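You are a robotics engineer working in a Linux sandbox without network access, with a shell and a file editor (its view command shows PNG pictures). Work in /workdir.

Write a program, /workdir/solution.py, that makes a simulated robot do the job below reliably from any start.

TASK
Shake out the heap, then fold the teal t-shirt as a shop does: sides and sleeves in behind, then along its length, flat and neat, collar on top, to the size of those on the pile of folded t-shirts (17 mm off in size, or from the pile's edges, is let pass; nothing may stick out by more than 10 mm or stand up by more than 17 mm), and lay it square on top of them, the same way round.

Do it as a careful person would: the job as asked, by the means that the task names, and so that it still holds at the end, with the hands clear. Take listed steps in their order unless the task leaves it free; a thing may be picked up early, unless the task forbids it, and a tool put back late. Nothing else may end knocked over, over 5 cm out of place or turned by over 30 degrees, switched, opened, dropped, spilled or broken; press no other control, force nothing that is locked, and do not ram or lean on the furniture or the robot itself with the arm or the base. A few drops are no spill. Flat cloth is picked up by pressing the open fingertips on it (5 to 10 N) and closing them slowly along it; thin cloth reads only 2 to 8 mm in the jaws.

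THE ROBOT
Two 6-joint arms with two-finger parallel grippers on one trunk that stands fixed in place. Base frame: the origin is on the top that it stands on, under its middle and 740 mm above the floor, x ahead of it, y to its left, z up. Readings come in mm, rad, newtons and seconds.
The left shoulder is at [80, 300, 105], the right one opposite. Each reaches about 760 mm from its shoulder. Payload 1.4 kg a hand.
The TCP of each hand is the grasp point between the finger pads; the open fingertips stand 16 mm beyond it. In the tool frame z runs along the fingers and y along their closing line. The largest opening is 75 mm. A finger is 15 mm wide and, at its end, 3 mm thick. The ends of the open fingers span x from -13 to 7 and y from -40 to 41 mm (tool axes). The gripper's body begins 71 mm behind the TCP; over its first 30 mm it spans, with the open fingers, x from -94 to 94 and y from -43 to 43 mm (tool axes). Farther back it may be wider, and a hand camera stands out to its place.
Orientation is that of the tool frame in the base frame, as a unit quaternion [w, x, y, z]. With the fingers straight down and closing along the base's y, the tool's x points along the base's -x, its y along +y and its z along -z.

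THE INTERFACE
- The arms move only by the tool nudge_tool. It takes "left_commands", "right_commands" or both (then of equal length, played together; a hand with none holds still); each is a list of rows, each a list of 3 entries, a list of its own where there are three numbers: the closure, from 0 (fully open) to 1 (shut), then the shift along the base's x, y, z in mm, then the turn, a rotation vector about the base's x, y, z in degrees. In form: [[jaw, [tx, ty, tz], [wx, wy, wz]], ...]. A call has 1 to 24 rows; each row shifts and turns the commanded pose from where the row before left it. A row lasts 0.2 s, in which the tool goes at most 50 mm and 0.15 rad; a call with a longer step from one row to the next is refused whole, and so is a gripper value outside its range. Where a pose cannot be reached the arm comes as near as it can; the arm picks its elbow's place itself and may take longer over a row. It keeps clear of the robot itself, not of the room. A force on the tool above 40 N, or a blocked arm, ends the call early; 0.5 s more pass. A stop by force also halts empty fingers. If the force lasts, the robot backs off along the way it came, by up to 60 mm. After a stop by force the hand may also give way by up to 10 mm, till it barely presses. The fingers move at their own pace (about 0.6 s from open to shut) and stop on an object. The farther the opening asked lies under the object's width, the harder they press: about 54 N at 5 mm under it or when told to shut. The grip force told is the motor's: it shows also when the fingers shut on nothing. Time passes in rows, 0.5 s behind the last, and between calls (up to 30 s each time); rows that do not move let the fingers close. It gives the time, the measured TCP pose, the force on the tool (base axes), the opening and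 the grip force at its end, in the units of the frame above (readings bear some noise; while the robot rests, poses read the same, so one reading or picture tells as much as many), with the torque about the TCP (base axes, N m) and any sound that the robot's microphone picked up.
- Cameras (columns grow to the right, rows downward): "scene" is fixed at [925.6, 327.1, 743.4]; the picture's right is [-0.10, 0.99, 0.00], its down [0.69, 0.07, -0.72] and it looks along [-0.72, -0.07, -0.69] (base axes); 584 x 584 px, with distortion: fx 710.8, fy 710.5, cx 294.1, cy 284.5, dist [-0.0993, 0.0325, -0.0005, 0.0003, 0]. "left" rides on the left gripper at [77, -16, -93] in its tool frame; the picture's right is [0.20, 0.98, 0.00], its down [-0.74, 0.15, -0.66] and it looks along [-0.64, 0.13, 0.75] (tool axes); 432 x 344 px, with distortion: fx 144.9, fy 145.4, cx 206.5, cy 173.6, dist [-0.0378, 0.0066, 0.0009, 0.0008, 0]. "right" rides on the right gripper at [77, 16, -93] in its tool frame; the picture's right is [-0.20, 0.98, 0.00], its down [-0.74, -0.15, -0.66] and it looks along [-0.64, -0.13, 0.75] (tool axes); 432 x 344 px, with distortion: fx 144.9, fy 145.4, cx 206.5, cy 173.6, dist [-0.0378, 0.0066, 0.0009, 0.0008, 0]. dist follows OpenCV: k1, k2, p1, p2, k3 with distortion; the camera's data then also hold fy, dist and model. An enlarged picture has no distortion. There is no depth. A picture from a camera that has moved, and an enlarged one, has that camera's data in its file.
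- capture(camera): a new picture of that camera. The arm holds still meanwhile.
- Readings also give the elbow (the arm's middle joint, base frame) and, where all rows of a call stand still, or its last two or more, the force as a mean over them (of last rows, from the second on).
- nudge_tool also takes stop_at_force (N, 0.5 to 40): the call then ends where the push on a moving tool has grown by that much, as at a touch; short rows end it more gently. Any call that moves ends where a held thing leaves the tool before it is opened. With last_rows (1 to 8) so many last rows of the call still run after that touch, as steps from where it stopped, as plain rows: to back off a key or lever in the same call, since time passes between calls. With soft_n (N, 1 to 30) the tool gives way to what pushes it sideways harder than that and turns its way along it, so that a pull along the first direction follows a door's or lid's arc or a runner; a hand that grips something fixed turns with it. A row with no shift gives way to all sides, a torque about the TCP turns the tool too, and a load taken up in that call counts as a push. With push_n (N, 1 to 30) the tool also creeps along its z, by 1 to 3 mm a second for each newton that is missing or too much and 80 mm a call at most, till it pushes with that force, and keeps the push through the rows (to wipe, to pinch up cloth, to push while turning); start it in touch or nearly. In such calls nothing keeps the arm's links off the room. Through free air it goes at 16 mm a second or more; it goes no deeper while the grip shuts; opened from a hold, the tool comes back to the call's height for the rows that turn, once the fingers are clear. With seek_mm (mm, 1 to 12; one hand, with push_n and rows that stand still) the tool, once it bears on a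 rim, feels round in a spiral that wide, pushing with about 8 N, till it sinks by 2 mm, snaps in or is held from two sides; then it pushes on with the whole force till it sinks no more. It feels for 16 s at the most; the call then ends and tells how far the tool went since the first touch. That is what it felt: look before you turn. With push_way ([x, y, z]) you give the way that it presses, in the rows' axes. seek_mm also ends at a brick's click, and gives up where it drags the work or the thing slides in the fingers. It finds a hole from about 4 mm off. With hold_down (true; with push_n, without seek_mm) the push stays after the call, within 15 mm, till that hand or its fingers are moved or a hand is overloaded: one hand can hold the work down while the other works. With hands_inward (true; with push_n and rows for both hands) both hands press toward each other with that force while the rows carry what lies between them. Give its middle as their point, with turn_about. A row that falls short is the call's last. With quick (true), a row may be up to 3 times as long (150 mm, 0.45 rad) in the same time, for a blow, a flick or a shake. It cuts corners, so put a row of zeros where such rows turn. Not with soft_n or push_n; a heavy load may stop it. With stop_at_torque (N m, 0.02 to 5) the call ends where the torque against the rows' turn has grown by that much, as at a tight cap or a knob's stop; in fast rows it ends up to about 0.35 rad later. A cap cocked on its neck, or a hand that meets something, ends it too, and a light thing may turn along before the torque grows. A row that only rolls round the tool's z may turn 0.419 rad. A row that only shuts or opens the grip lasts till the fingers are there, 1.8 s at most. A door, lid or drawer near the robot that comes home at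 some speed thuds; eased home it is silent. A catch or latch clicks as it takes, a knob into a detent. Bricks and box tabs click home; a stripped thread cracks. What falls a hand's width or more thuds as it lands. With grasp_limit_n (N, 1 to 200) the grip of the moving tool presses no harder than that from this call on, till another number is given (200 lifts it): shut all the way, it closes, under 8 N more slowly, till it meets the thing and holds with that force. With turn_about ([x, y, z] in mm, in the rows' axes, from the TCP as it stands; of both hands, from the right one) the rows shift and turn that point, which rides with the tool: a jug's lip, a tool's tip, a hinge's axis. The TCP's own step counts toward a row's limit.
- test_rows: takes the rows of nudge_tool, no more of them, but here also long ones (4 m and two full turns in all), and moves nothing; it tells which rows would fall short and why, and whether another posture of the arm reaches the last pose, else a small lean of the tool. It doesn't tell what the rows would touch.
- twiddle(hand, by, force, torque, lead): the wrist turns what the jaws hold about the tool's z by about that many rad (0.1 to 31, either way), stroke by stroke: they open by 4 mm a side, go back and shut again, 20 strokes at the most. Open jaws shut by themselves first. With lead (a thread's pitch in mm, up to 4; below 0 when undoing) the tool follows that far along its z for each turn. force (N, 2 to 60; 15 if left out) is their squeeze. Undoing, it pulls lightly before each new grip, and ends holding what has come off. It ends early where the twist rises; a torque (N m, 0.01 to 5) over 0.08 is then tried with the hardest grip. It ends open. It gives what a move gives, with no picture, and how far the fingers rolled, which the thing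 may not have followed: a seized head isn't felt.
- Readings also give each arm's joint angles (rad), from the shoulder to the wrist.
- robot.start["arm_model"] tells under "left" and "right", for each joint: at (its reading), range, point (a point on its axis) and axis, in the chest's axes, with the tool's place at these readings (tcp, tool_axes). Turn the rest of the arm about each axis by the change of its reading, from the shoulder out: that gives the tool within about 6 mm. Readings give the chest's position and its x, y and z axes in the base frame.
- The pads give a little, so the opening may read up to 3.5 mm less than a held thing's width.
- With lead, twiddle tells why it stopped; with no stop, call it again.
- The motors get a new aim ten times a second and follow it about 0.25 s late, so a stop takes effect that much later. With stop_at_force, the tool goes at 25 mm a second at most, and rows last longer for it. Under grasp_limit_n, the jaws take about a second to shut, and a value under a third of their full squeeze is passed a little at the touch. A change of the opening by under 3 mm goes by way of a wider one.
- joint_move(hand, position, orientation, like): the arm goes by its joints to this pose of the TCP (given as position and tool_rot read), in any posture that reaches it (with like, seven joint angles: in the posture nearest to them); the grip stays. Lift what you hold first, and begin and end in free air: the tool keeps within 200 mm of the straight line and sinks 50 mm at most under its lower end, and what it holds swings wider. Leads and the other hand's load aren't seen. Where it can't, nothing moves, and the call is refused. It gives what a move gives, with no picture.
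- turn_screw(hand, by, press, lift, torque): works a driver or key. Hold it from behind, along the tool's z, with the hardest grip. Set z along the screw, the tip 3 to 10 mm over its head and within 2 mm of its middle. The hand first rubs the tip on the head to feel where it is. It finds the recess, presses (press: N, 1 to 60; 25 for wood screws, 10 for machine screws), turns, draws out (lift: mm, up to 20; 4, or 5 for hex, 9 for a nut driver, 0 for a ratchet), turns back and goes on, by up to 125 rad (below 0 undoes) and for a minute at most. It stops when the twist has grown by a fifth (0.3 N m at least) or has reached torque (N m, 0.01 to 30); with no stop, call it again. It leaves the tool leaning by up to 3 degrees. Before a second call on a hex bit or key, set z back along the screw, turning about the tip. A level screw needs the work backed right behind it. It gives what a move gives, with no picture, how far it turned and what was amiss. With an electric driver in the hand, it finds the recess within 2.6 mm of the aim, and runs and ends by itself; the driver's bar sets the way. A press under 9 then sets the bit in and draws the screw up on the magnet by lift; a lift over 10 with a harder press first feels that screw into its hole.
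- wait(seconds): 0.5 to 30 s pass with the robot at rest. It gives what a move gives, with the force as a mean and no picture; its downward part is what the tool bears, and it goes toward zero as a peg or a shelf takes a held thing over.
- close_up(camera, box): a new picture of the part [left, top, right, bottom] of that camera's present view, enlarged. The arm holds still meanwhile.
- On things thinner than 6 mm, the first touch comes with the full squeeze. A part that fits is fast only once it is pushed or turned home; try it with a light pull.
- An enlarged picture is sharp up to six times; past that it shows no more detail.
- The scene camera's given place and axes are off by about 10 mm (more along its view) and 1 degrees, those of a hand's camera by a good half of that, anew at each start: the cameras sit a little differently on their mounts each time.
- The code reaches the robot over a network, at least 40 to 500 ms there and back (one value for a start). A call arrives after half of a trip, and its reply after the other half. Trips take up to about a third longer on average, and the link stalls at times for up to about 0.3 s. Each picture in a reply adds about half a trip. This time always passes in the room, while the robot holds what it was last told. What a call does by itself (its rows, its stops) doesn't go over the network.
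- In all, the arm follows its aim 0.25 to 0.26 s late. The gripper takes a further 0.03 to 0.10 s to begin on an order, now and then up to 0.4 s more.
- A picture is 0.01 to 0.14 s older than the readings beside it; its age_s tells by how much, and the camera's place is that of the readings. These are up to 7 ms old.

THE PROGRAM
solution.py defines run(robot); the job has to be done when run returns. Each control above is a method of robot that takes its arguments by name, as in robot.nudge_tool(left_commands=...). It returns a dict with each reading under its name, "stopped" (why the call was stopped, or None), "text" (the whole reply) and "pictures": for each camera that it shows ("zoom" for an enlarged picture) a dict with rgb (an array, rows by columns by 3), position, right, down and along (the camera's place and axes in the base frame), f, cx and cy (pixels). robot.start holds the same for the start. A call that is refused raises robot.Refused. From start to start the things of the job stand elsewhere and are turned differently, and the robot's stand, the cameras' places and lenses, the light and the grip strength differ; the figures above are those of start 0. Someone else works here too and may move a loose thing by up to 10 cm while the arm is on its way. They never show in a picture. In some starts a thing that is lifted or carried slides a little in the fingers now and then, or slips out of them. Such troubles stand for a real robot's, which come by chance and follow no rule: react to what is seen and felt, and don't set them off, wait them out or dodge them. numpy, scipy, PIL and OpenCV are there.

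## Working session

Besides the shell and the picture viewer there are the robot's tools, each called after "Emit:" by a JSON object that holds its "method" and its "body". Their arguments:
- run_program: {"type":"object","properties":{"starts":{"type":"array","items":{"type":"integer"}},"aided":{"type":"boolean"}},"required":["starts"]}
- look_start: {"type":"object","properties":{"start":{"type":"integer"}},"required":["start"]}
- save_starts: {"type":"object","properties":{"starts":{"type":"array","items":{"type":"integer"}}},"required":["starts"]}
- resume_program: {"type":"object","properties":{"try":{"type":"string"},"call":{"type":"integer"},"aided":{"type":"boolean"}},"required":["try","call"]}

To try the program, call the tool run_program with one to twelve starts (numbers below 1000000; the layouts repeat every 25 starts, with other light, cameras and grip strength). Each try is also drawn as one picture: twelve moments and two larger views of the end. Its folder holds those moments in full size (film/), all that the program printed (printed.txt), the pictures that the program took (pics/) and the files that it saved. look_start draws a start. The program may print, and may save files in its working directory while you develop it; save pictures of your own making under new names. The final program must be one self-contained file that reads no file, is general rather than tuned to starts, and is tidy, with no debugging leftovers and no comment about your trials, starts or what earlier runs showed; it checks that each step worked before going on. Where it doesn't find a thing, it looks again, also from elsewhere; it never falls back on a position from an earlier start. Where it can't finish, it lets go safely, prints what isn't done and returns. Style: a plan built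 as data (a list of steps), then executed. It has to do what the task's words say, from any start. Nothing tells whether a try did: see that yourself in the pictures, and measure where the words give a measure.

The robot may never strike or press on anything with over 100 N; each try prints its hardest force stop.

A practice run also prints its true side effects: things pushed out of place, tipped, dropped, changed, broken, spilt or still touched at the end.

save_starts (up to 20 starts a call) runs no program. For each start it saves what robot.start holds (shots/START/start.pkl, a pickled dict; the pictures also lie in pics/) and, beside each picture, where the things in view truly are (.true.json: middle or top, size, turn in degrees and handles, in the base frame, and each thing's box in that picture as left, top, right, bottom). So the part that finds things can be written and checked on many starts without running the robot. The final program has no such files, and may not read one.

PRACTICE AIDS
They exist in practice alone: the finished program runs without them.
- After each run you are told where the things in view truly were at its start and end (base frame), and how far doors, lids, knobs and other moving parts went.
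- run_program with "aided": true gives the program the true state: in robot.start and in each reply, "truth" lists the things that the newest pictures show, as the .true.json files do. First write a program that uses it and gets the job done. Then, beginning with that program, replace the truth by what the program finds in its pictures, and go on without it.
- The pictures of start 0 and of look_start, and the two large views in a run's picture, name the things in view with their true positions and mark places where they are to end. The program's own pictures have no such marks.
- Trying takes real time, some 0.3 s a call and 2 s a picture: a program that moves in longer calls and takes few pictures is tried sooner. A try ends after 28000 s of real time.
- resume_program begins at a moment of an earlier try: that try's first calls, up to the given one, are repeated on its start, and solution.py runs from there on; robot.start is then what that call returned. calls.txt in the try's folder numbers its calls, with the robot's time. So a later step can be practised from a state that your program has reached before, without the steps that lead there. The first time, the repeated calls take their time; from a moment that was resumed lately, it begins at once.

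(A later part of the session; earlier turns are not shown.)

```bash
cd /workdir; ls; ls dev dev/src; wc -l dev/src/*.py; cat dev/src/a_model.py
```

```text
data
dev
pics
runs
shots
solution.py
start0
dev:
__pycache__
arm.py
bot2.py
bot3.py
bot4.py
build.py
exp_final1.py
fitcol.py
geo.py
hooks.py
jerr.py
kin.py
lg.sh
m1.png
m2.png
manh.py
mock.py
mont.py
rect.py
see.py
src
srect.py
survey_search.py
t1.py
two.sh

dev/src:
a_model.py
b_arms.py
c_eyes.py
  230 dev/src/a_model.py
  171 dev/src/b_arms.py
  182 dev/src/c_eyes.py
  583 total
import itertools
import math

import cv2
import numpy as np
from scipy.spatial.transform import Rotation

HANDS = ('left', 'right')
UP = np.array([0.0, 0.0, 1.0])


class Trouble(Exception):
    """A step went wrong. The hands let go, and the plan goes on from what the cameras show."""


def heading(angle):
    """Level unit vector at an angle in degrees."""
    return np.array([math.cos(math.radians(angle)), math.sin(math.radians(angle)), 0.0])


def bearing(v):
    return math.degrees(math.atan2(v[1], v[0]))


def wrap(angle, turn=360):
    return (angle + turn / 2) % turn - turn / 2


def level(point, z=0.0):
    return np.array([point[0], point[1], z], float)


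def turned(axis, angle):
    return Rotation.from_rotvec(axis * angle, degrees=True).as_matrix()


class Frame:
    """A place and a direction on the table. Called with (ahead, left, up), it gives a point of the base frame."""

    def __init__(self, origin, angle):
        self.origin, self.angle = level(origin), angle
        self.ahead, self.left = heading(angle), heading(angle + 90)

    def __call__(self, ahead, left=0.0, up=0.0):
        return self.origin + self.ahead * ahead + self.left * left + UP * up

    def place(self, points):
        return self.origin[:2] + np.asarray(points) @ np.array([self.ahead[:2], self.left[:2]])

    def local(self, points):
        return (np.asarray(points)[..., :2] - self.origin[:2]) @ np.array([self.ahead[:2], self.left[:2]]).T


# ------------------------------------------------------------------ the arms' geometry (mm, rad)

BASE = {'left': np.array([60.0, 300.0, 105.0]), 'right': np.array([60.0, -300.0, 105.0])}
MIRROR = {'left': -1, 'right': 1}
UPPER_ARM, FOREARM, WRIST, ELBOW_OFFSET = 264.0, 252.25, 74.0, 0.2403
TCP = np.array([44.5, 0.0, 166.0])      # from the wrist's hub, in tool axes
TIP = np.array([-1.0, 0.0, 16.0])       # middle between the fingertips, from the TCP
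LOW = np.array([-2.58, -0.75, 0.45, -1.536, -1.535, -2.059])
HIGH = np.array([2.58, 2.059, 3.054, 1.536, 1.535, 2.059])
HAND_BALLS = np.array(                  # x, y, z from the TCP and radius: body, camera and open fingers
    [[-45, 0, -150, 36], [-45, 0, -110, 36], [-72, 0, -84, 30], [-15, 0, -80, 28], [-25, 0, -42, 22], [0, 0, -5, 20],
     [15, 6, -112, 14], [48, 11, -108, 14], [80, 16, -103, 22]]
    + [[x, side * y, z, radius] for side in (-1, 1)
       for x, y, z, radius in ([-68, 52, -76, 28], [-15, 54, -76, 28], [-25, 48, -42, 22], [-6, 40, -8, 15])], float)
RADII = np.r_[55, 55, 55, 66, 30, 30, 30, 30, 30, 40, 50, 42, 44, HAND_BALLS[:, 3]]
ROOM = 20                               # kept between the arms
POST_RADIUS = 60                        # of the post at the origin, with some room


def attitude(yaw, tilt=0.0):
    """Tool axes for pinching up a ridge that runs along yaw, with the fingers tilted toward it."""
    return Rotation.from_euler('ZY', [yaw, -tilt], degrees=True).as_matrix() @ np.diag([-1.0, 1.0, -1.0])


def ridge_of(axes):
    return bearing(np.cross(axes[:, 1], UP))


def chain(hand, q):
    """TCP, tool axes and the centres of the balls that cover the arm, for joints of any leading shape."""
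    a, b, c, d, e, f = np.moveaxis(np.asarray(q, float)[..., None], -2, 0)
    out = np.concatenate([np.cos(a), np.sin(a), 0 * a], -1)
    side = np.concatenate([-np.sin(a), np.cos(a), 0 * a], -1)

    def way(angle):
        return out * np.sin(angle) + UP * np.cos(angle)

    def between(start, end, shares):
        return start[..., None, :] + (end - start)[..., None, :] * shares[:, None]

    shoulder = BASE[hand] + 20 * out
    elbow = shoulder + UPPER_ARM * way(b)
    wrist = elbow + FOREARM * way(b + c - ELBOW_OFFSET)
    x, z = way(b + c + d + math.pi / 2), way(b + c + d)
    hub = wrist + WRIST * z
    motors = np.stack([wrist + 12 * z, hub, hub - 62 * x], -2)
    y, z = side * np.cos(e) + z * np.sin(e), z * np.cos(e) - side * np.sin(e)
    x, y = x * np.cos(f) + y * np.sin(f), y * np.cos(f) - x * np.sin(f)
    axes = np.stack([x, y, z], -1)
    tcp = hub + axes @ TCP
    balls = [between(shoulder, elbow, np.arange(2, 6) / 5), between(elbow, wrist, np.arange(1, 7) / 6), motors,
             tcp[..., None, :] + (HAND_BALLS[:, :3] * [1, MIRROR[hand], 1]) @ np.swapaxes(axes, -1, -2)]
    return tcp, axes, np.concatenate(balls, -2)


def fingertips(hand, q):
    tcp, axes, _ = chain(hand, q)
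    return tcp + axes @ TIP


def gaps(first, second):
    """For each ball of one arm, the room to the other arm."""
    distance = np.linalg.norm(first[..., :, None, :] - second[..., None, :, :], axis=-1)
    return (distance - RADII[:, None] - RADII).min(-1)


def firmness(yaw, lean, tilt, swing):
    """Weights on turns about a ridge along yaw, about the closing line and about the vertical."""
    return np.array([lean * heading(yaw), tilt * heading(yaw + 90), swing * UP])


def settle(joints, goals, inertia):
    """Joints that best meet the goals, from the given ones on, and the cost that is left.

    A goal is (fingertip point, tool axes, firmness). Hands without a goal stay and are kept clear of."""
    moved = [hand for hand in HANDS if hand in goals]
    before = np.concatenate([joints[hand] for hand in moved])
    parked = {hand: chain(hand, joints[hand])[2] for hand in joints if hand not in goals}
    low, high = np.tile(LOW, len(moved)) + 0.1, np.tile(HIGH, len(moved)) - 0.1

    def misfit(x):
        parts, balls = [inertia * (x - before), 400 * (x - np.clip(x, low, high))], dict(parked)
        for i, hand in enumerate(moved):
            point, wanted, weights = goals[hand]
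            tcp, axes, balls[hand] = chain(hand, x[:, 6 * i:6 * i + 6])
            turn = Rotation.from_matrix(axes @ wanted.T).as_rotvec()
            underside = (balls[hand][..., 2] - RADII)[:, RADII > 25]
            from_post = np.linalg.norm(balls[hand][..., :2], axis=-1) - RADII
            parts += [2 * (tcp + axes @ TIP - point), turn @ weights.T,
                      0.5 * np.maximum(0, min(point[2], 45) + 15 - underside), np.maximum(0, POST_RADIUS - from_post)]
        if len(balls) == 2:
            parts.append(np.maximum(0, ROOM - gaps(balls['left'], balls['right'])))
        return np.concatenate(parts, 1)

    x, unit = before.copy(), np.eye(len(before))
    for _ in range(40):
        errors = misfit(np.vstack([x, x + 1e-5 * unit]))
        slope = (errors[1:] - errors[0]).T / 1e-5
        steps = [-np.linalg.solve(slope.T @ slope + damping * unit, slope.T @ errors[0])
                 for damping in (1, 30, 1e3, 3e4, 1e6)]
        trials = x + np.array([step * 0.4 / max(np.abs(step).max(), 0.4) for step in steps] + [0 * x])
        costs = (misfit(trials) ** 2).sum(1)
        x = trials[costs.argmin()]
        if costs[-1] - costs.min() < 0.002 + 0.001 * costs.min():
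            break
    return dict(joints, **{hand: x[6 * i:6 * i + 6] for i, hand in enumerate(moved)}), costs.min()


def stance(joints, grips, swing):
    """Joints with level fingertips over each grip (point, ridge yaw, tilt), and their cost."""
    joints, goals = dict(joints), {}
    for hand, (point, yaw, tilt) in grips.items():
        toward = point - BASE[hand]
        far = np.clip((np.hypot(*toward[:2]) - 200) / 450, 0, 1)
        roll = math.radians(np.clip(wrap(bearing(toward) - yaw), -105, 105))
        joints[hand] = np.array([math.radians(bearing(toward)), 1.2 * far, 2.2 - 1.5 * far, 0.9 - 0.4 * far, 0, roll])
        goals[hand] = (point + 20 * UP, attitude(yaw, tilt), firmness(yaw, 200, 8, swing))
    joints, cost = settle(joints, goals, 0.1)
    return shifted(joints, {hand: goals[hand][0] for hand in goals}), cost


def shifted(joints, points):
    """The same attitudes with the fingertips at other points, the closing lines level."""
    goals = {}
    for hand, point in points.items():
        axes = chain(hand, joints[hand])[1]
        yaw = ridge_of(axes)
        tilt = math.degrees(math.atan2(axes[:, 2] @ heading(yaw), -axes[2, 2]))
        goals[hand] = (point, attitude(yaw, tilt), firmness(yaw, 200, 30, 60))
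    return settle(joints, goals, 1)[0]


def route(joints, ways, step, leans=None, turn=0.0):
    """Joints that take the fingertips through the ways' points, in steps of that length, and their mean cost.

    Two hands turn with the line between them, one hand by `turn` degrees. At each point the fingers lean
    by `leans` degrees to the left of that line (from the right hand to the left one), if they can."""
    hands = list(ways)
    points = {hand: np.array([fingertips(hand, joints[hand]), *ways[hand]]) for hand in hands}
    start = {hand: chain(hand, joints[hand])[1] for hand in hands}
    legs = np.max([np.linalg.norm(np.diff(points[hand], axis=0), axis=1) for hand in hands], 0)
    marks = np.r_[0, np.cumsum(legs + 1e-6)]
    stops = np.linspace(0, marks[-1], math.ceil(marks[-1] / step) + 1)
    track = {hand: np.stack([np.interp(stops, marks, column) for column in points[hand].T], 1) for hand in hands}
    if len(hands) == 2:
        across = track['left'] - track['right']
        line = np.degrees(np.unwrap(np.arctan2(across[:, 1], across[:, 0])))
    else:
        line = ridge_of(start[hands[0]]) + turn * stops / stops[-1]
    lean = {}
    for hand in hands:
        fingers = start[hand][:, 2]
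        now = math.degrees(math.atan2(fingers @ heading(line[0] + 90), -fingers[2]))
        lean[hand] = np.interp(stops, marks, np.r_[now, leans or np.zeros(len(legs))]) - now
    stages, total = [], 0.0
    for i in range(1, len(stops)):
        goals = {hand: (track[hand][i], turned(heading(line[i]), lean[hand][i]) @ turned(UP, line[i] - line[0]) @ start[hand],
                        firmness(line[i], 8, 20, 20)) for hand in hands}
        joints, cost = settle(joints, goals, 4)
        stages.append({hand: joints[hand] for hand in hands})
        total += cost
    return stages, total / len(stages)


def best_stance(joints, grips, ways, swing=30):
    """Of the ways to stand over the grips (point, ridge yaw), the one that best suits what follows, and its cost."""
    options = {}
    for hand, (point, yaw) in grips.items():
        tried = [(stance({}, {hand: (point, yaw + flip, tilt)}, swing)[1], yaw + flip, tilt)
                 for flip in (0, 180) for tilt in (-15, 5, 35)]
        options[hand] = [(point, yaw, tilt) for cost, yaw, tilt in tried if cost < min(tried)[0] + 90]
    found = []
    for choice in itertools.product(*options.values()):
        posture, cost = stance(joints, dict(zip(grips, choice)), swing)
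        if all(max(np.abs(posture[hand] - other[hand]).max() for hand in grips) > 0.15 for other, _ in found):
            found.append((posture, cost + route(posture, ways, 90)[1]))
    return min(found, key=lambda option: option[1])
```

```bash
cd /workdir; cat dev/src/b_arms.py; cat dev/hooks.py dev/build.py
```

```text
# ------------------------------------------------------------------ moving the arms

STIFFNESS = np.array([80, 80, 80, 10, 10, 10.0])                 # N m per rad
FRICTION = np.array([0.006, 0.015, 0.017, 0.021, 0.010, 0.016])  # rad by which a joint trails its command
SAG = np.array([0, -0.002, 0.005, 0, 0, 0])
SHUT, HALF_OPEN, WIDE_OPEN = 1.0, 0.5, 0.0
EMPTY = 0.7                                                      # mm that shut fingers read with no cloth in them


def lookout(hand, yaw):
    """High, folded posture in which the hand's camera looks down on the table."""
    return np.array([yaw, -0.24, 1.12, 1.44, -0.2 * MIRROR[hand], 1.95 * MIRROR[hand]])


def pressing(hand, q, force):
    """What the soft joints must be told beyond q for the fingertips to press straight down with that force."""
    heights = fingertips(hand, np.vstack([q, q + 1e-5 * np.eye(6)]))[:, 2]
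    return -force * (heights[1:] - heights[0]) / 1e-2 / STIFFNESS


class Arms:
    """Both arms, driven by their joints through the rows of nudge_tool."""

    def __init__(self, robot):
        self.robot, self.reply = robot, robot.start
        self.offset = {hand: np.zeros(6) for hand in HANDS}      # true joints less read joints
        self.joints = {hand: self.measured(hand) for hand in HANDS}
        self.command = dict(self.joints)
        self.trend = {hand: np.zeros(6) for hand in HANDS}       # the way in which each joint last moved
        self.jaw = dict.fromkeys(HANDS, WIDE_OPEN)

    def measured(self, hand):
        a, sign = self.reply[hand + '_joint angles'], MIRROR[hand]
        return np.array([sign * a[0], a[1], a[3], a[4], sign * (a[5] - math.pi / 2), sign * a[6]]) + self.offset[hand]

    def tip(self, hand):
        return fingertips(hand, self.joints[hand])

    def opening(self, hand):
        return self.reply[hand + '_opening']

    def holds(self, hand):
        return self.jaw[hand] == SHUT and self.opening(hand) > EMPTY

    def anchor(self):
        """Make the commanded poses known, since rows only tell changes."""
        for hand in HANDS:
            q, sign = np.clip(self.command[hand], LOW + 0.03, HIGH - 0.03), MIRROR[hand]
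            tcp, axes, _ = chain(hand, q)
            like = [sign * q[0], q[1], 0.0, q[2], q[3], sign * q[4] + math.pi / 2, sign * q[5]]
            try:
                self.reply = self.robot.joint_move(
                    hand=hand, position=tcp.tolist(), like=[float(angle) for angle in like],
                    orientation=np.roll(Rotation.from_matrix(axes).as_quat(), 1).tolist())
                self.command[hand] = q
            except self.robot.Refused:
                continue

    def play(self, stages, jaw=None, force=0.0, quick=False):
        """Go through the stages ({hand: joints}). Jaw and downward force are one value, or one for each stage."""
        hands, rows = list(stages[0]), []
        was = {hand: self.measured(hand) for hand in hands}
        last = {hand: self.command[hand] for hand in hands}
        for stage, closure, push in zip(stages, np.broadcast_to(jaw, len(stages)), np.broadcast_to(force, len(stages))):
            aim = {}
            for hand, q in stage.items():
                if q is not self.joints[hand]:
                    self.trend[hand] = np.clip(self.trend[hand] + (q - was[hand]) / 0.006, -1, 1)
                self.joints[hand] = was[hand] = q
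                self.jaw[hand] = self.jaw[hand] if closure is None else float(closure)
                aim[hand] = np.clip(q - self.offset[hand] + FRICTION * self.trend[hand] - SAG + pressing(hand, q, push),
                                    LOW + 0.01, HIGH - 0.01)
            rows += self.split(last, aim, 3 if quick else 1)
            last = aim
        for first in range(0, len(rows), 24):
            self.send(rows[first:first + 24], quick)

    def split(self, last, aim, pace):
        """Rows ({hand: (joints, row)}) from one command to the next, none too long."""
        for count in itertools.count(1):
            steps, longest = {}, 0.0
            for hand in aim:
                q = np.linspace(last[hand], aim[hand], count + 1)
                tcp, axes, _ = chain(hand, q)
                shifts = np.diff(tcp, axis=0)
                turns = Rotation.from_matrix(axes[1:] @ np.swapaxes(axes[:-1], 1, 2)).as_rotvec()
                longest = max(longest, np.linalg.norm(shifts, axis=1).max() / 49, np.linalg.norm(turns, axis=1).max() / 0.147)
                steps[hand] = [(at, [self.jaw[hand], shift.tolist(), np.degrees(turn).tolist()])
                               for at, shift, turn in zip(q[1:], shifts, turns)]
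            if longest <= pace:
                return [{hand: steps[hand][i] for hand in aim} for i in range(count)]

    def send(self, rows, quick):
        commands = {hand + '_commands': [row[hand][1] for row in rows] for hand in rows[0]}
        try:
            self.reply = self.robot.nudge_tool(**commands, quick=quick)
        except self.robot.Refused as refusal:
            self.joints = {hand: self.measured(hand) for hand in HANDS}
            raise Trouble(f'a move was refused: {refusal}') from None
        self.command.update({hand: rows[-1][hand][0] for hand in rows[0]})
        trace_move(self, rows)  #dev
        if self.reply['stopped'] or 'commanded pose is now' in self.reply['text']:
            for hand in rows[0]:
                self.joints[hand] = self.measured(hand)
                self.command[hand] = self.joints[hand] - self.offset[hand]
            raise Trouble(self.reply['stopped'] or 'an arm fell short')

    def grip(self, hands, jaw):
        self.play([{hand: self.joints[hand] for hand in hands}], jaw)

    def carry(self, ways, step=20, leans=None, turn=0.0, quick=False):
        """Take the fingertips through the ways' points, `step` mm to a row."""
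        self.play(route(self.joints, ways, step, leans, turn)[0], quick=quick)

    def travel(self, goals, jaw=None):
        """Take empty hands to other postures: directly or folded up, at once or in turn, whichever is clear."""
        def folded(q):
            return np.array([q[0], -0.2, 1.25, 1.35, 0.0, q[5]])

        options, count = {}, 15
        for hand in HANDS:
            start, end = self.joints[hand], goals.get(hand)
            vias = [[], [folded(end)], [folded(start)], [folded(start), folded(end)]] if hand in goals else [[]]
            options[hand] = []
            for via in vias:
                corners = np.array([start, *via, goals.get(hand, start)])
                marks = np.r_[0, np.cumsum(np.abs(np.diff(corners, axis=0)).max(1) + 1e-6)]
                path = np.stack([np.interp(np.linspace(0, marks[-1], count), marks, column) for column in corners.T], 1)
                balls = chain(hand, path)[2]
                clear = (balls[..., 2] - RADII).min(1)
                from_post = (np.linalg.norm(balls[..., :2], axis=-1) - RADII).min()
                risk = max(0, min(clear[0], clear[-1], 130) - 5 - clear.min()) + max(0, POST_RADIUS - 10 - from_post)
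                options[hand].append((path, balls, marks[-1], 0.2 * risk))
        along, wait, done = np.arange(count), np.zeros(count, int), np.full(count, count - 1)
        timings = [(along, along), (np.r_[along, done], np.r_[wait, along]), (np.r_[wait, along], np.r_[along, done])]
        ranked = []
        for left, right, (i, j) in itertools.product(options['left'], options['right'], timings):
            room = gaps(left[1][i], right[1][j]).min(1)
            length = max(left[2], right[2]) if len(i) == count else left[2] + right[2]
            ranked.append((length + left[3] + right[3] + 0.2 * max(0, min(40, room[0], room[-1]) - room.min()),
                           {'left': left[0][i], 'right': right[0][j]}))
        paths = min(ranked, key=lambda option: option[0])[1]
        self.play([{hand: paths[hand][i] for hand in goals} for i in range(1, len(paths['left']))], jaw)

    def press(self, posture, points, force):
        """From just above, set the fingertips on the points and press, without pushing sideways."""
        stages = []
        for height in (20, 12, 6, 1, -2):
            lowest = {hand: point + UP * (height + 7 * abs(chain(hand, posture[hand])[1][2, 0])) for hand, point in points.items()}
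            posture = shifted(posture, lowest)
            stages.append({hand: posture[hand] for hand in points})
        self.play(stages + stages[-1:] * 2, force=np.array([0, 0, 0, 0, 0.2, 0.6, 1]) * force)

    def shut(self, hands, force, rows):
        """Close the pressing fingers slowly along the cloth."""
        self.play([{hand: self.joints[hand] for hand in hands}] * rows,
                  np.linspace(self.jaw[hands[0]], SHUT, rows + 1)[1:], force * np.linspace(1.05, 0.8, rows))
        self.play([{hand: self.joints[hand] for hand in hands}], SHUT, force * 0.8)

    def release(self, hands, wipes=None, jaw=HALF_OPEN):
        """Open, stroke the pinched ridge flat by the wipes, if any, and rise."""
        self.grip(hands, jaw)
        start = {hand: (self.tip(hand), chain(hand, self.joints[hand])[1]) for hand in hands}
        strokes = [(share, 0) for share in (0.25, 0.5, 0.75, 1)] if wipes else []
        joints, stages = self.joints, []
        for share, rise in strokes + [(1, 20), (1, 45), (1, 80)]:
            goals = {hand: (tip + UP * rise + (share * wipes[hand] if wipes else 0), axes, 8 * np.eye(3))
                     for hand, (tip, axes) in start.items()}
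            joints = settle(joints, goals, 2)[0]
            stages.append({hand: joints[hand] for hand in hands})
        self.play(stages)
import time as _time, pickle as _pickle, os as _os, inspect as _inspect
np.set_printoptions(linewidth=220, suppress=True)
_T=[_time.time()]; _LOG=[]; _N=[0]
def trace(*a):
    with open('log.txt','a') as f: print(*a,file=f)
def _f(v): return ','.join(str(int(round(x))) for x in v)
def trace_move(arms,rows):
    r=arms.reply; who=[f.function for f in _inspect.stack(0)[3:5]]; now=_time.time()
    extra=[l for l in r['text'].split('\n') if l and not any(l.startswith(x) for x in('left_','right_','time_s','chest','left joints','right joints','hardest','stops so','stopped'))]
    msg=f"  {who[1]}.{who[0]} t={r['time_s']} r{now-_T[0]:.0f}"; _T[0]=now
    for h in rows[0]:
        p=fingertips(h,arms.measured(h)); msg+=f" | {h[0]} {_f(p)} e {_f(p-fingertips(h,rows[-1][h][0]+arms.offset[h]) if np.abs(rows[-1][h][0]+arms.offset[h]-arms.joints[h]).max()>.3 else p-arms.tip(h))} F {_f(r[h+'_force'])} op {r[h+'_opening']}"
    if len(rows[0])==2: msg+=f" gap {gaps(*[chain(h,arms.measured(h))[2] for h in HANDS]).min():.0f}"
    trace(msg,r['stopped'] or '',extra or '')
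def describe(Q,hands=HANDS):
    out=[]
    for h in hands:
        R=chain(h,Q[h])[1]; y=ridge_of(R); out.append(f"{h[0]} yaw {y:.0f} tilt {math.degrees(math.atan2(R[:,2]@heading(y),-R[2,2])):.0f} lean {math.degrees(math.asin(R[2,1])):.0f}")
    return out
def keep(name,**things):
    _N[0]+=1; _pickle.dump(things,open(f'k{_N[0]:03d}_{name}.pkl','wb'))
def truth_of(robot,camera='scene'):
    r=robot.capture(camera=camera); return next((t for t in r.get('truth') or [] if 'teal' in t['name']),None)
def scene_zoom(robot,points):
    import sys; sys.path.insert(0,'/workdir/dev'); from geo import project
    d=_pickle.load(open('/workdir/shots/%d/start.pkl'%int(_os.getcwd().split('start')[-1]),'rb'))['pictures']['scene']; uv=project(d,np.array(points,float)); H,W=d['rgb'].shape[:2]; lo=np.clip(uv.min(0),0,[W-60,H-60]); hi=np.clip(uv.max(0),lo+50,[W,H])
    r=robot.close_up(camera='scene',box=[int(v) for v in(*lo,*hi)]); t=next((t for t in r.get('truth') or [] if 'teal' in t['name']),None)
    if t: trace('    ',str([t['own_corners'],t['neck'],t['corners']]).replace('.0','').replace(' ',''),t['lies_open'],t['top_z'])
# build.py [final] [extra files]: concatenates src/*.py into solution.py
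import sys,glob
final='final' in sys.argv; extra=[a for a in sys.argv[1:] if a!='final']
parts=[open(f).read() for f in sorted(glob.glob('/workdir/dev/src/*.py'))]
if final: text='\n\n'.join(''.join(l for l in p.splitlines(True) if not l.rstrip().endswith('#dev')) for p in parts)
else: text='\n\n'.join([parts[0],open('/workdir/dev/hooks.py').read()]+parts[1:]+[open(f).read() for f in extra])
open('/workdir/solution.py','w').write(text); open('/workdir/dev/built.py','w').write(text)
```

```bash
cd /workdir; cat dev/src/c_eyes.py; cat dev/mock.py
```

```text
# ------------------------------------------------------------------ seeing

CELL = 2.0                              # mm to a cell of the table's map; its columns run along x, its rows along y
MAP_CORNER = np.array([-100.0, -700.0])
MAP = MAP_CORNER + CELL * np.stack(np.meshgrid(np.arange(480), np.arange(700)), -1)
FINGER_APEX = np.array([5.5, 0.0, 16.0])                 # the point of the shut fingers, as their camera sees it
SPREADS = np.r_[np.radians([0.8, 0.8, 0.8, 2, 2, 2]), [3.5] * 3, [0.01] * 3]   # of joint offsets and camera mounts


def to_cells(points):
    return (np.asarray(points)[..., :2] - MAP_CORNER) / CELL


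def filled(outline):
    cells = np.round(to_cells(outline) * 16).astype(np.int32)
    return cv2.fillPoly(np.zeros(MAP.shape[:2], np.uint8), [cells], 1, shift=4) > 0


def grown(mask, by):
    """The mask, grown by so many mm, or shrunk if that is below zero."""
    return depth_in(~mask) <= by if by > 0 else depth_in(mask) > -by


def depth_in(mask):
    """How many mm each cell lies inside the mask."""
    return cv2.distanceTransform(mask.astype(np.uint8), cv2.DIST_L2, 5) * CELL


def outline_of(mask):
    """Outline of the mask's largest piece, in mm."""
    pieces = cv2.findContours(mask.astype(np.uint8), cv2.RETR_EXTERNAL, cv2.CHAIN_APPROX_NONE)[0]
    return MAP_CORNER + CELL * max(pieces, key=cv2.contourArea)[:, 0]


class View:
    """A picture of a hand's camera, with the joints as they read and the camera's place on the tool."""

    def __init__(self, hand, picture, joints, opening):
        self.hand, self.rgb, self.joints, self.opening = hand, picture['rgb'], joints, opening
        self.lens = np.array([[picture['f'], 0, picture['cx']], [0, picture.get('fy', picture['f']), picture['cy']], [0, 0, 1]])
        self.distortion = np.array(picture.get('dist', np.zeros(5)), float)
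        tcp, axes, _ = chain(hand, joints)
        self.mount = axes.T @ (np.array(picture['position']) - tcp)
        self.aim = axes.T @ np.array([picture['right'], picture['down'], picture['along']]).T
        self.position, self.axes = self.pose(np.zeros(12))

    def pose(self, errors):
        """The camera's place and axes, given the joints' offsets and the errors of its mount."""
        tcp, axes, _ = chain(self.hand, self.joints + errors[:6])
        return tcp + axes @ (self.mount + errors[6:9]), axes @ self.aim @ Rotation.from_rotvec(errors[9:]).as_matrix()

    def rays(self, pixels):
        flat = cv2.undistortPoints(np.array(pixels, float).reshape(-1, 1, 2), self.lens, self.distortion)[:, 0]
        rays = np.c_[flat, np.ones(len(flat))]
        return rays / np.linalg.norm(rays, axis=1, keepdims=True)

    def hidden(self, x, y):
        """Whether the gripper hides these directions."""
        return (y > -0.18) & (np.abs(x) < self.opening / 250 + np.minimum(0.72, 0.28 + 0.9 * y))

    def pixels(self, points):
        """Where points show in the picture, and whether they do."""
        local = (points - self.position) @ self.axes
        x, y = (np.clip(local[..., i] / np.maximum(local[..., 2], 1e-3), -2, 2) for i in (0, 1))
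        k1, k2, p1, p2, _ = self.distortion
        square = x * x + y * y
        scale = 1 + k1 * square + k2 * square ** 2
        bent = np.stack([x * scale + 2 * p1 * x * y + p2 * (square + 2 * x * x),
                         y * scale + 2 * p2 * x * y + p1 * (square + 2 * y * y)], -1)
        pixels = bent * np.diag(self.lens)[:2] + self.lens[:2, 2]
        inside = (pixels > 1).all(-1) & (pixels < np.array(self.rgb.shape[1::-1]) - 2).all(-1)
        return pixels.astype(np.float32), inside & ~self.hidden(x, y)

    def from_above(self, height):
        """The picture laid on the map at that height, and the cells that it shows."""
        pixels, seen = self.pixels(np.dstack([MAP, np.full(MAP.shape[:2], float(height))]))
        return cv2.remap(self.rgb.astype(np.float32), pixels, None, cv2.INTER_LINEAR), seen


def matching_rays(views):
    """Rays (view, other view, ray, other ray) to the features that two views share."""
    sift, features, found = cv2.SIFT_create(contrastThreshold=0.012), [], []
    for view in views:
        points, marks = sift.detectAndCompute(cv2.cvtColor(view.rgb, cv2.COLOR_RGB2GRAY), None)
        rays = view.rays([point.pt for point in points])
        free = ~view.hidden(rays[:, 0] / rays[:, 2], rays[:, 1] / rays[:, 2])
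        features.append((rays[free], marks[free]))
    for i, j in itertools.combinations(range(len(views)), 2):
        for best, second in cv2.BFMatcher().knnMatch(features[i][1], features[j][1], k=2):
            first, other = features[i][0][best.queryIdx], features[j][0][best.trainIdx]
            if best.distance < 0.8 * second.distance and np.linalg.norm(first - other) > 0.04:
                found.append((i, j, first, other))
    return [np.array(column) for column in zip(*found)]


def apex_ray(views):
    """Ray to the point of the shut fingers: the dark wedge that stays in place through all the views."""
    view = views[0]
    tcp, axes, _ = chain(view.hand, view.joints)
    column, row = np.round(view.pixels(tcp + axes @ FINGER_APEX)[0]).astype(int)
    brightest = np.max([each.rgb.mean(2) for each in views], 0).astype(np.float32)
    down, across = np.mgrid[-8:17, -12:13]
    wedge = np.clip(np.maximum(np.abs(across) - 1.8 - 0.33 * down, -down) + 0.5, 0, 1).astype(np.float32)
    scores = cv2.matchTemplate(brightest[row - 22:row + 31, column - 26:column + 27], wedge, cv2.TM_CCOEFF_NORMED)
    peak = cv2.minMaxLoc(cv2.resize(scores, None, fx=5, fy=5, interpolation=cv2.INTER_CUBIC))[3]
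    return view.rays([(np.array(peak) - 2) / 5 + [column - 14, row - 14]])[0]


def calibrated(views):
    """For each hand, the errors of its joints and its camera's mount with which the views agree best."""
    first, second, rays, other_rays = matching_rays(views)
    shut = {hand: [view for view in views if view.hand == hand and view.opening < 5] for hand in HANDS}
    apex = {hand: apex_ray(shut[hand]) for hand in HANDS}

    def misfit(x):
        errors = dict(zip(HANDS, x[:24].reshape(2, 12) * SPREADS))
        places, axes = (np.array(part) for part in zip(*(view.pose(errors[view.hand]) for view in views)))
        axes = axes @ Rotation.from_rotvec(x[24:].reshape(-1, 3) * 0.003).as_matrix()
        base = places[second] - places[first]
        base /= np.linalg.norm(base, axis=1, keepdims=True) + 1
        a, b = np.einsum('nij,nj->ni', axes[first], rays), np.einsum('nij,nj->ni', axes[second], other_rays)
        across, other_across = np.cross(base, a), np.cross(base, b)
        parts = [(across * b).sum(1) / np.sqrt((across ** 2 + other_across ** 2).sum(1) + 1e-3)]
        for hand in HANDS:
            view, error = shut[hand][0], errors[hand]
            ray = view.aim @ Rotation.from_rotvec(error[9:]).apply(apex[hand])
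            parts.append(np.cross(ray, FINGER_APEX - view.mount - error[6:9]))
        return np.concatenate(parts)

    x = np.zeros(24 + 3 * len(views))
    unit = np.eye(len(x))
    for tolerance in np.repeat([0.05, 0.02, 0.008, 0.004, 0.002], 3):
        errors = misfit(x)
        slope = np.stack([(misfit(x + 1e-3 * step) - errors) / 1e-3 for step in unit], 1)
        weights = (tolerance / (tolerance ** 2 + errors ** 2)) ** 2
        weights[-6:] = 1
        x -= np.linalg.solve(slope.T @ (slope * weights[:, None]) + unit, slope.T @ (weights * errors) + x)
    trace('calibration', len(rays), (np.abs(errors) < 0.003).sum(), np.round(x[:24], 1), np.abs(x[24:]).max().round(1))  #dev
    return dict(zip(HANDS, x[:24].reshape(2, 12) * SPREADS))


class Eyes:
    """The cameras on the hands."""

    def __init__(self, arms):
        self.arms, self.robot = arms, arms.robot
        self.errors = {hand: np.zeros(12) for hand in HANDS}

    def view(self, hand, picture):
        view = View(hand, picture, self.arms.measured(hand) - self.arms.offset[hand], self.arms.opening(hand))
        view.position, view.axes = view.pose(self.errors[hand])
        return view

    def look(self, hand):
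        return self.view(hand, self.robot.capture(camera=hand)['pictures'][hand])

    def look_closely(self, view, points):
        """An enlarged picture of the part of a view that holds the points."""
        pixels, size = view.pixels(points)[0], np.array(view.rgb.shape[1::-1])
        low = np.clip(pixels.min(0), 0, size - 40)
        high = np.clip(pixels.max(0), low + 39, size)
        reply = self.robot.close_up(camera=view.hand, box=[int(edge) for edge in (*low, *high)])
        return self.view(view.hand, reply['pictures']['zoom'])

    def calibrate(self):
        """Look around from several postures and work out how the joints and the cameras are off. Gives the views."""
        arms = self.arms
        views = [self.view(hand, self.robot.start['pictures'][hand]) for hand in HANDS]
        arms.anchor()
        for yaws in ((-0.65, -0.25), (-0.2, 0.2), (0.25, 0.65)):
            arms.travel({hand: lookout(hand, yaw) for hand, yaw in zip(HANDS, yaws)}, SHUT)
            views += [self.look(hand) for hand in HANDS]
        working = {hand: (np.array([330.0, -130.0 * MIRROR[hand], 150.0]), 25 * MIRROR[hand], 10) for hand in HANDS}
        arms.travel(stance(arms.joints, working, 30)[0])
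        views += [self.look(hand) for hand in HANDS]
        self.errors = calibrated(views)
        for hand in HANDS:
            arms.offset[hand] = self.errors[hand][:6]
            arms.joints[hand] = arms.joints[hand] + arms.offset[hand]
        for view in views:
            view.position, view.axes = view.pose(self.errors[view.hand])
        return views
import sys,os,glob,runpy; sys.path.insert(0,'/workdir/dev')
from bot3 import *
class Mock:
    class Refused(Exception): pass
    def __init__(s,last):
        s.st=pickle.load(open('/workdir/shots/8/start.pkl','rb')); s.r=dict(last); s.r['pictures']=s.st['pictures']; s.start=s.r
        if 'truth' not in s.r or not any('orange' in t['name'] for t in s.r['truth']): import json; s.r['truth']=(s.r.get('truth') or [])+json.load(open('/workdir/shots/8/pics/000_scene.true.json'))['things']
        s.p={h:fk(h,joints(h,last)) for h in BASE}
    def out(s):
        r=dict(s.r,text='',stopped=None)
        for h in BASE:
            p,R=s.p[h]; q=ik(h,p,R); q=ik(h,p*.97+.03*BASE[h],R) if q is None else q; p=p.copy(); p[2]=max(p[2],18); q2=ik(h,p,R); q=q if q2 is None else q2
            r[h+'_position']=list(p); r[h+'_tool_rot']=wxyz(R); r[h+'_joint angles']=like(h,q); r[h+'_opening']=3.
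        return r
    def nudge_tool(s,left_commands=None,right_commands=None,quick=False,**k):
        for h,c in(('left',left_commands),('right',right_commands)):
            for j,d,w in c or []:
                assert 0<=j<=1 and np.linalg.norm(d)<=50*(3 if quick else 1) and np.radians(np.linalg.norm(w))<=.15*(3 if quick else 1),(j,d,w)
                s.p[h]=(s.p[h][0]+d,Rot.from_rotvec(w,degrees=True).as_matrix()@s.p[h][1])
        s.r['time_s']=round(s.r['time_s']+.7+.2*len(left_commands or right_commands),1)
        return s.out()
    def joint_move(s,hand,position,orientation,like=None): s.p[hand]=(np.array(position),quat(orientation)); return s.out()
    def wait(s,seconds): return s.out()
    def capture(s,camera): return dict(pictures=s.st['pictures'],truth=s.r['truth'])
    def close_up(s,camera,box): return dict(pictures={'zoom':None},truth=s.r['truth'])
d=sorted(glob.glob('/workdir/runs/'+sys.argv[1]+'*'))[0]
import ast,re
if os.path.exists(d+'/log.pkl'): last=[l for l in pickle.load(open(d+'/log.pkl','rb'))['log'] if l['tag']==os.environ.get('TAG',l['tag'])][-1]
os.makedirs('/tmp/mock_start8',exist_ok=True); os.chdir('/tmp/mock_start8'); open('log.txt','w')
runpy.run_path('/workdir/solution.py')['run'](Mock(last)); print('mock ok'); os.system('cut -c1-60 log.txt | tail -n '+(sys.argv[2] if len(sys.argv)>2 else '1'))
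```

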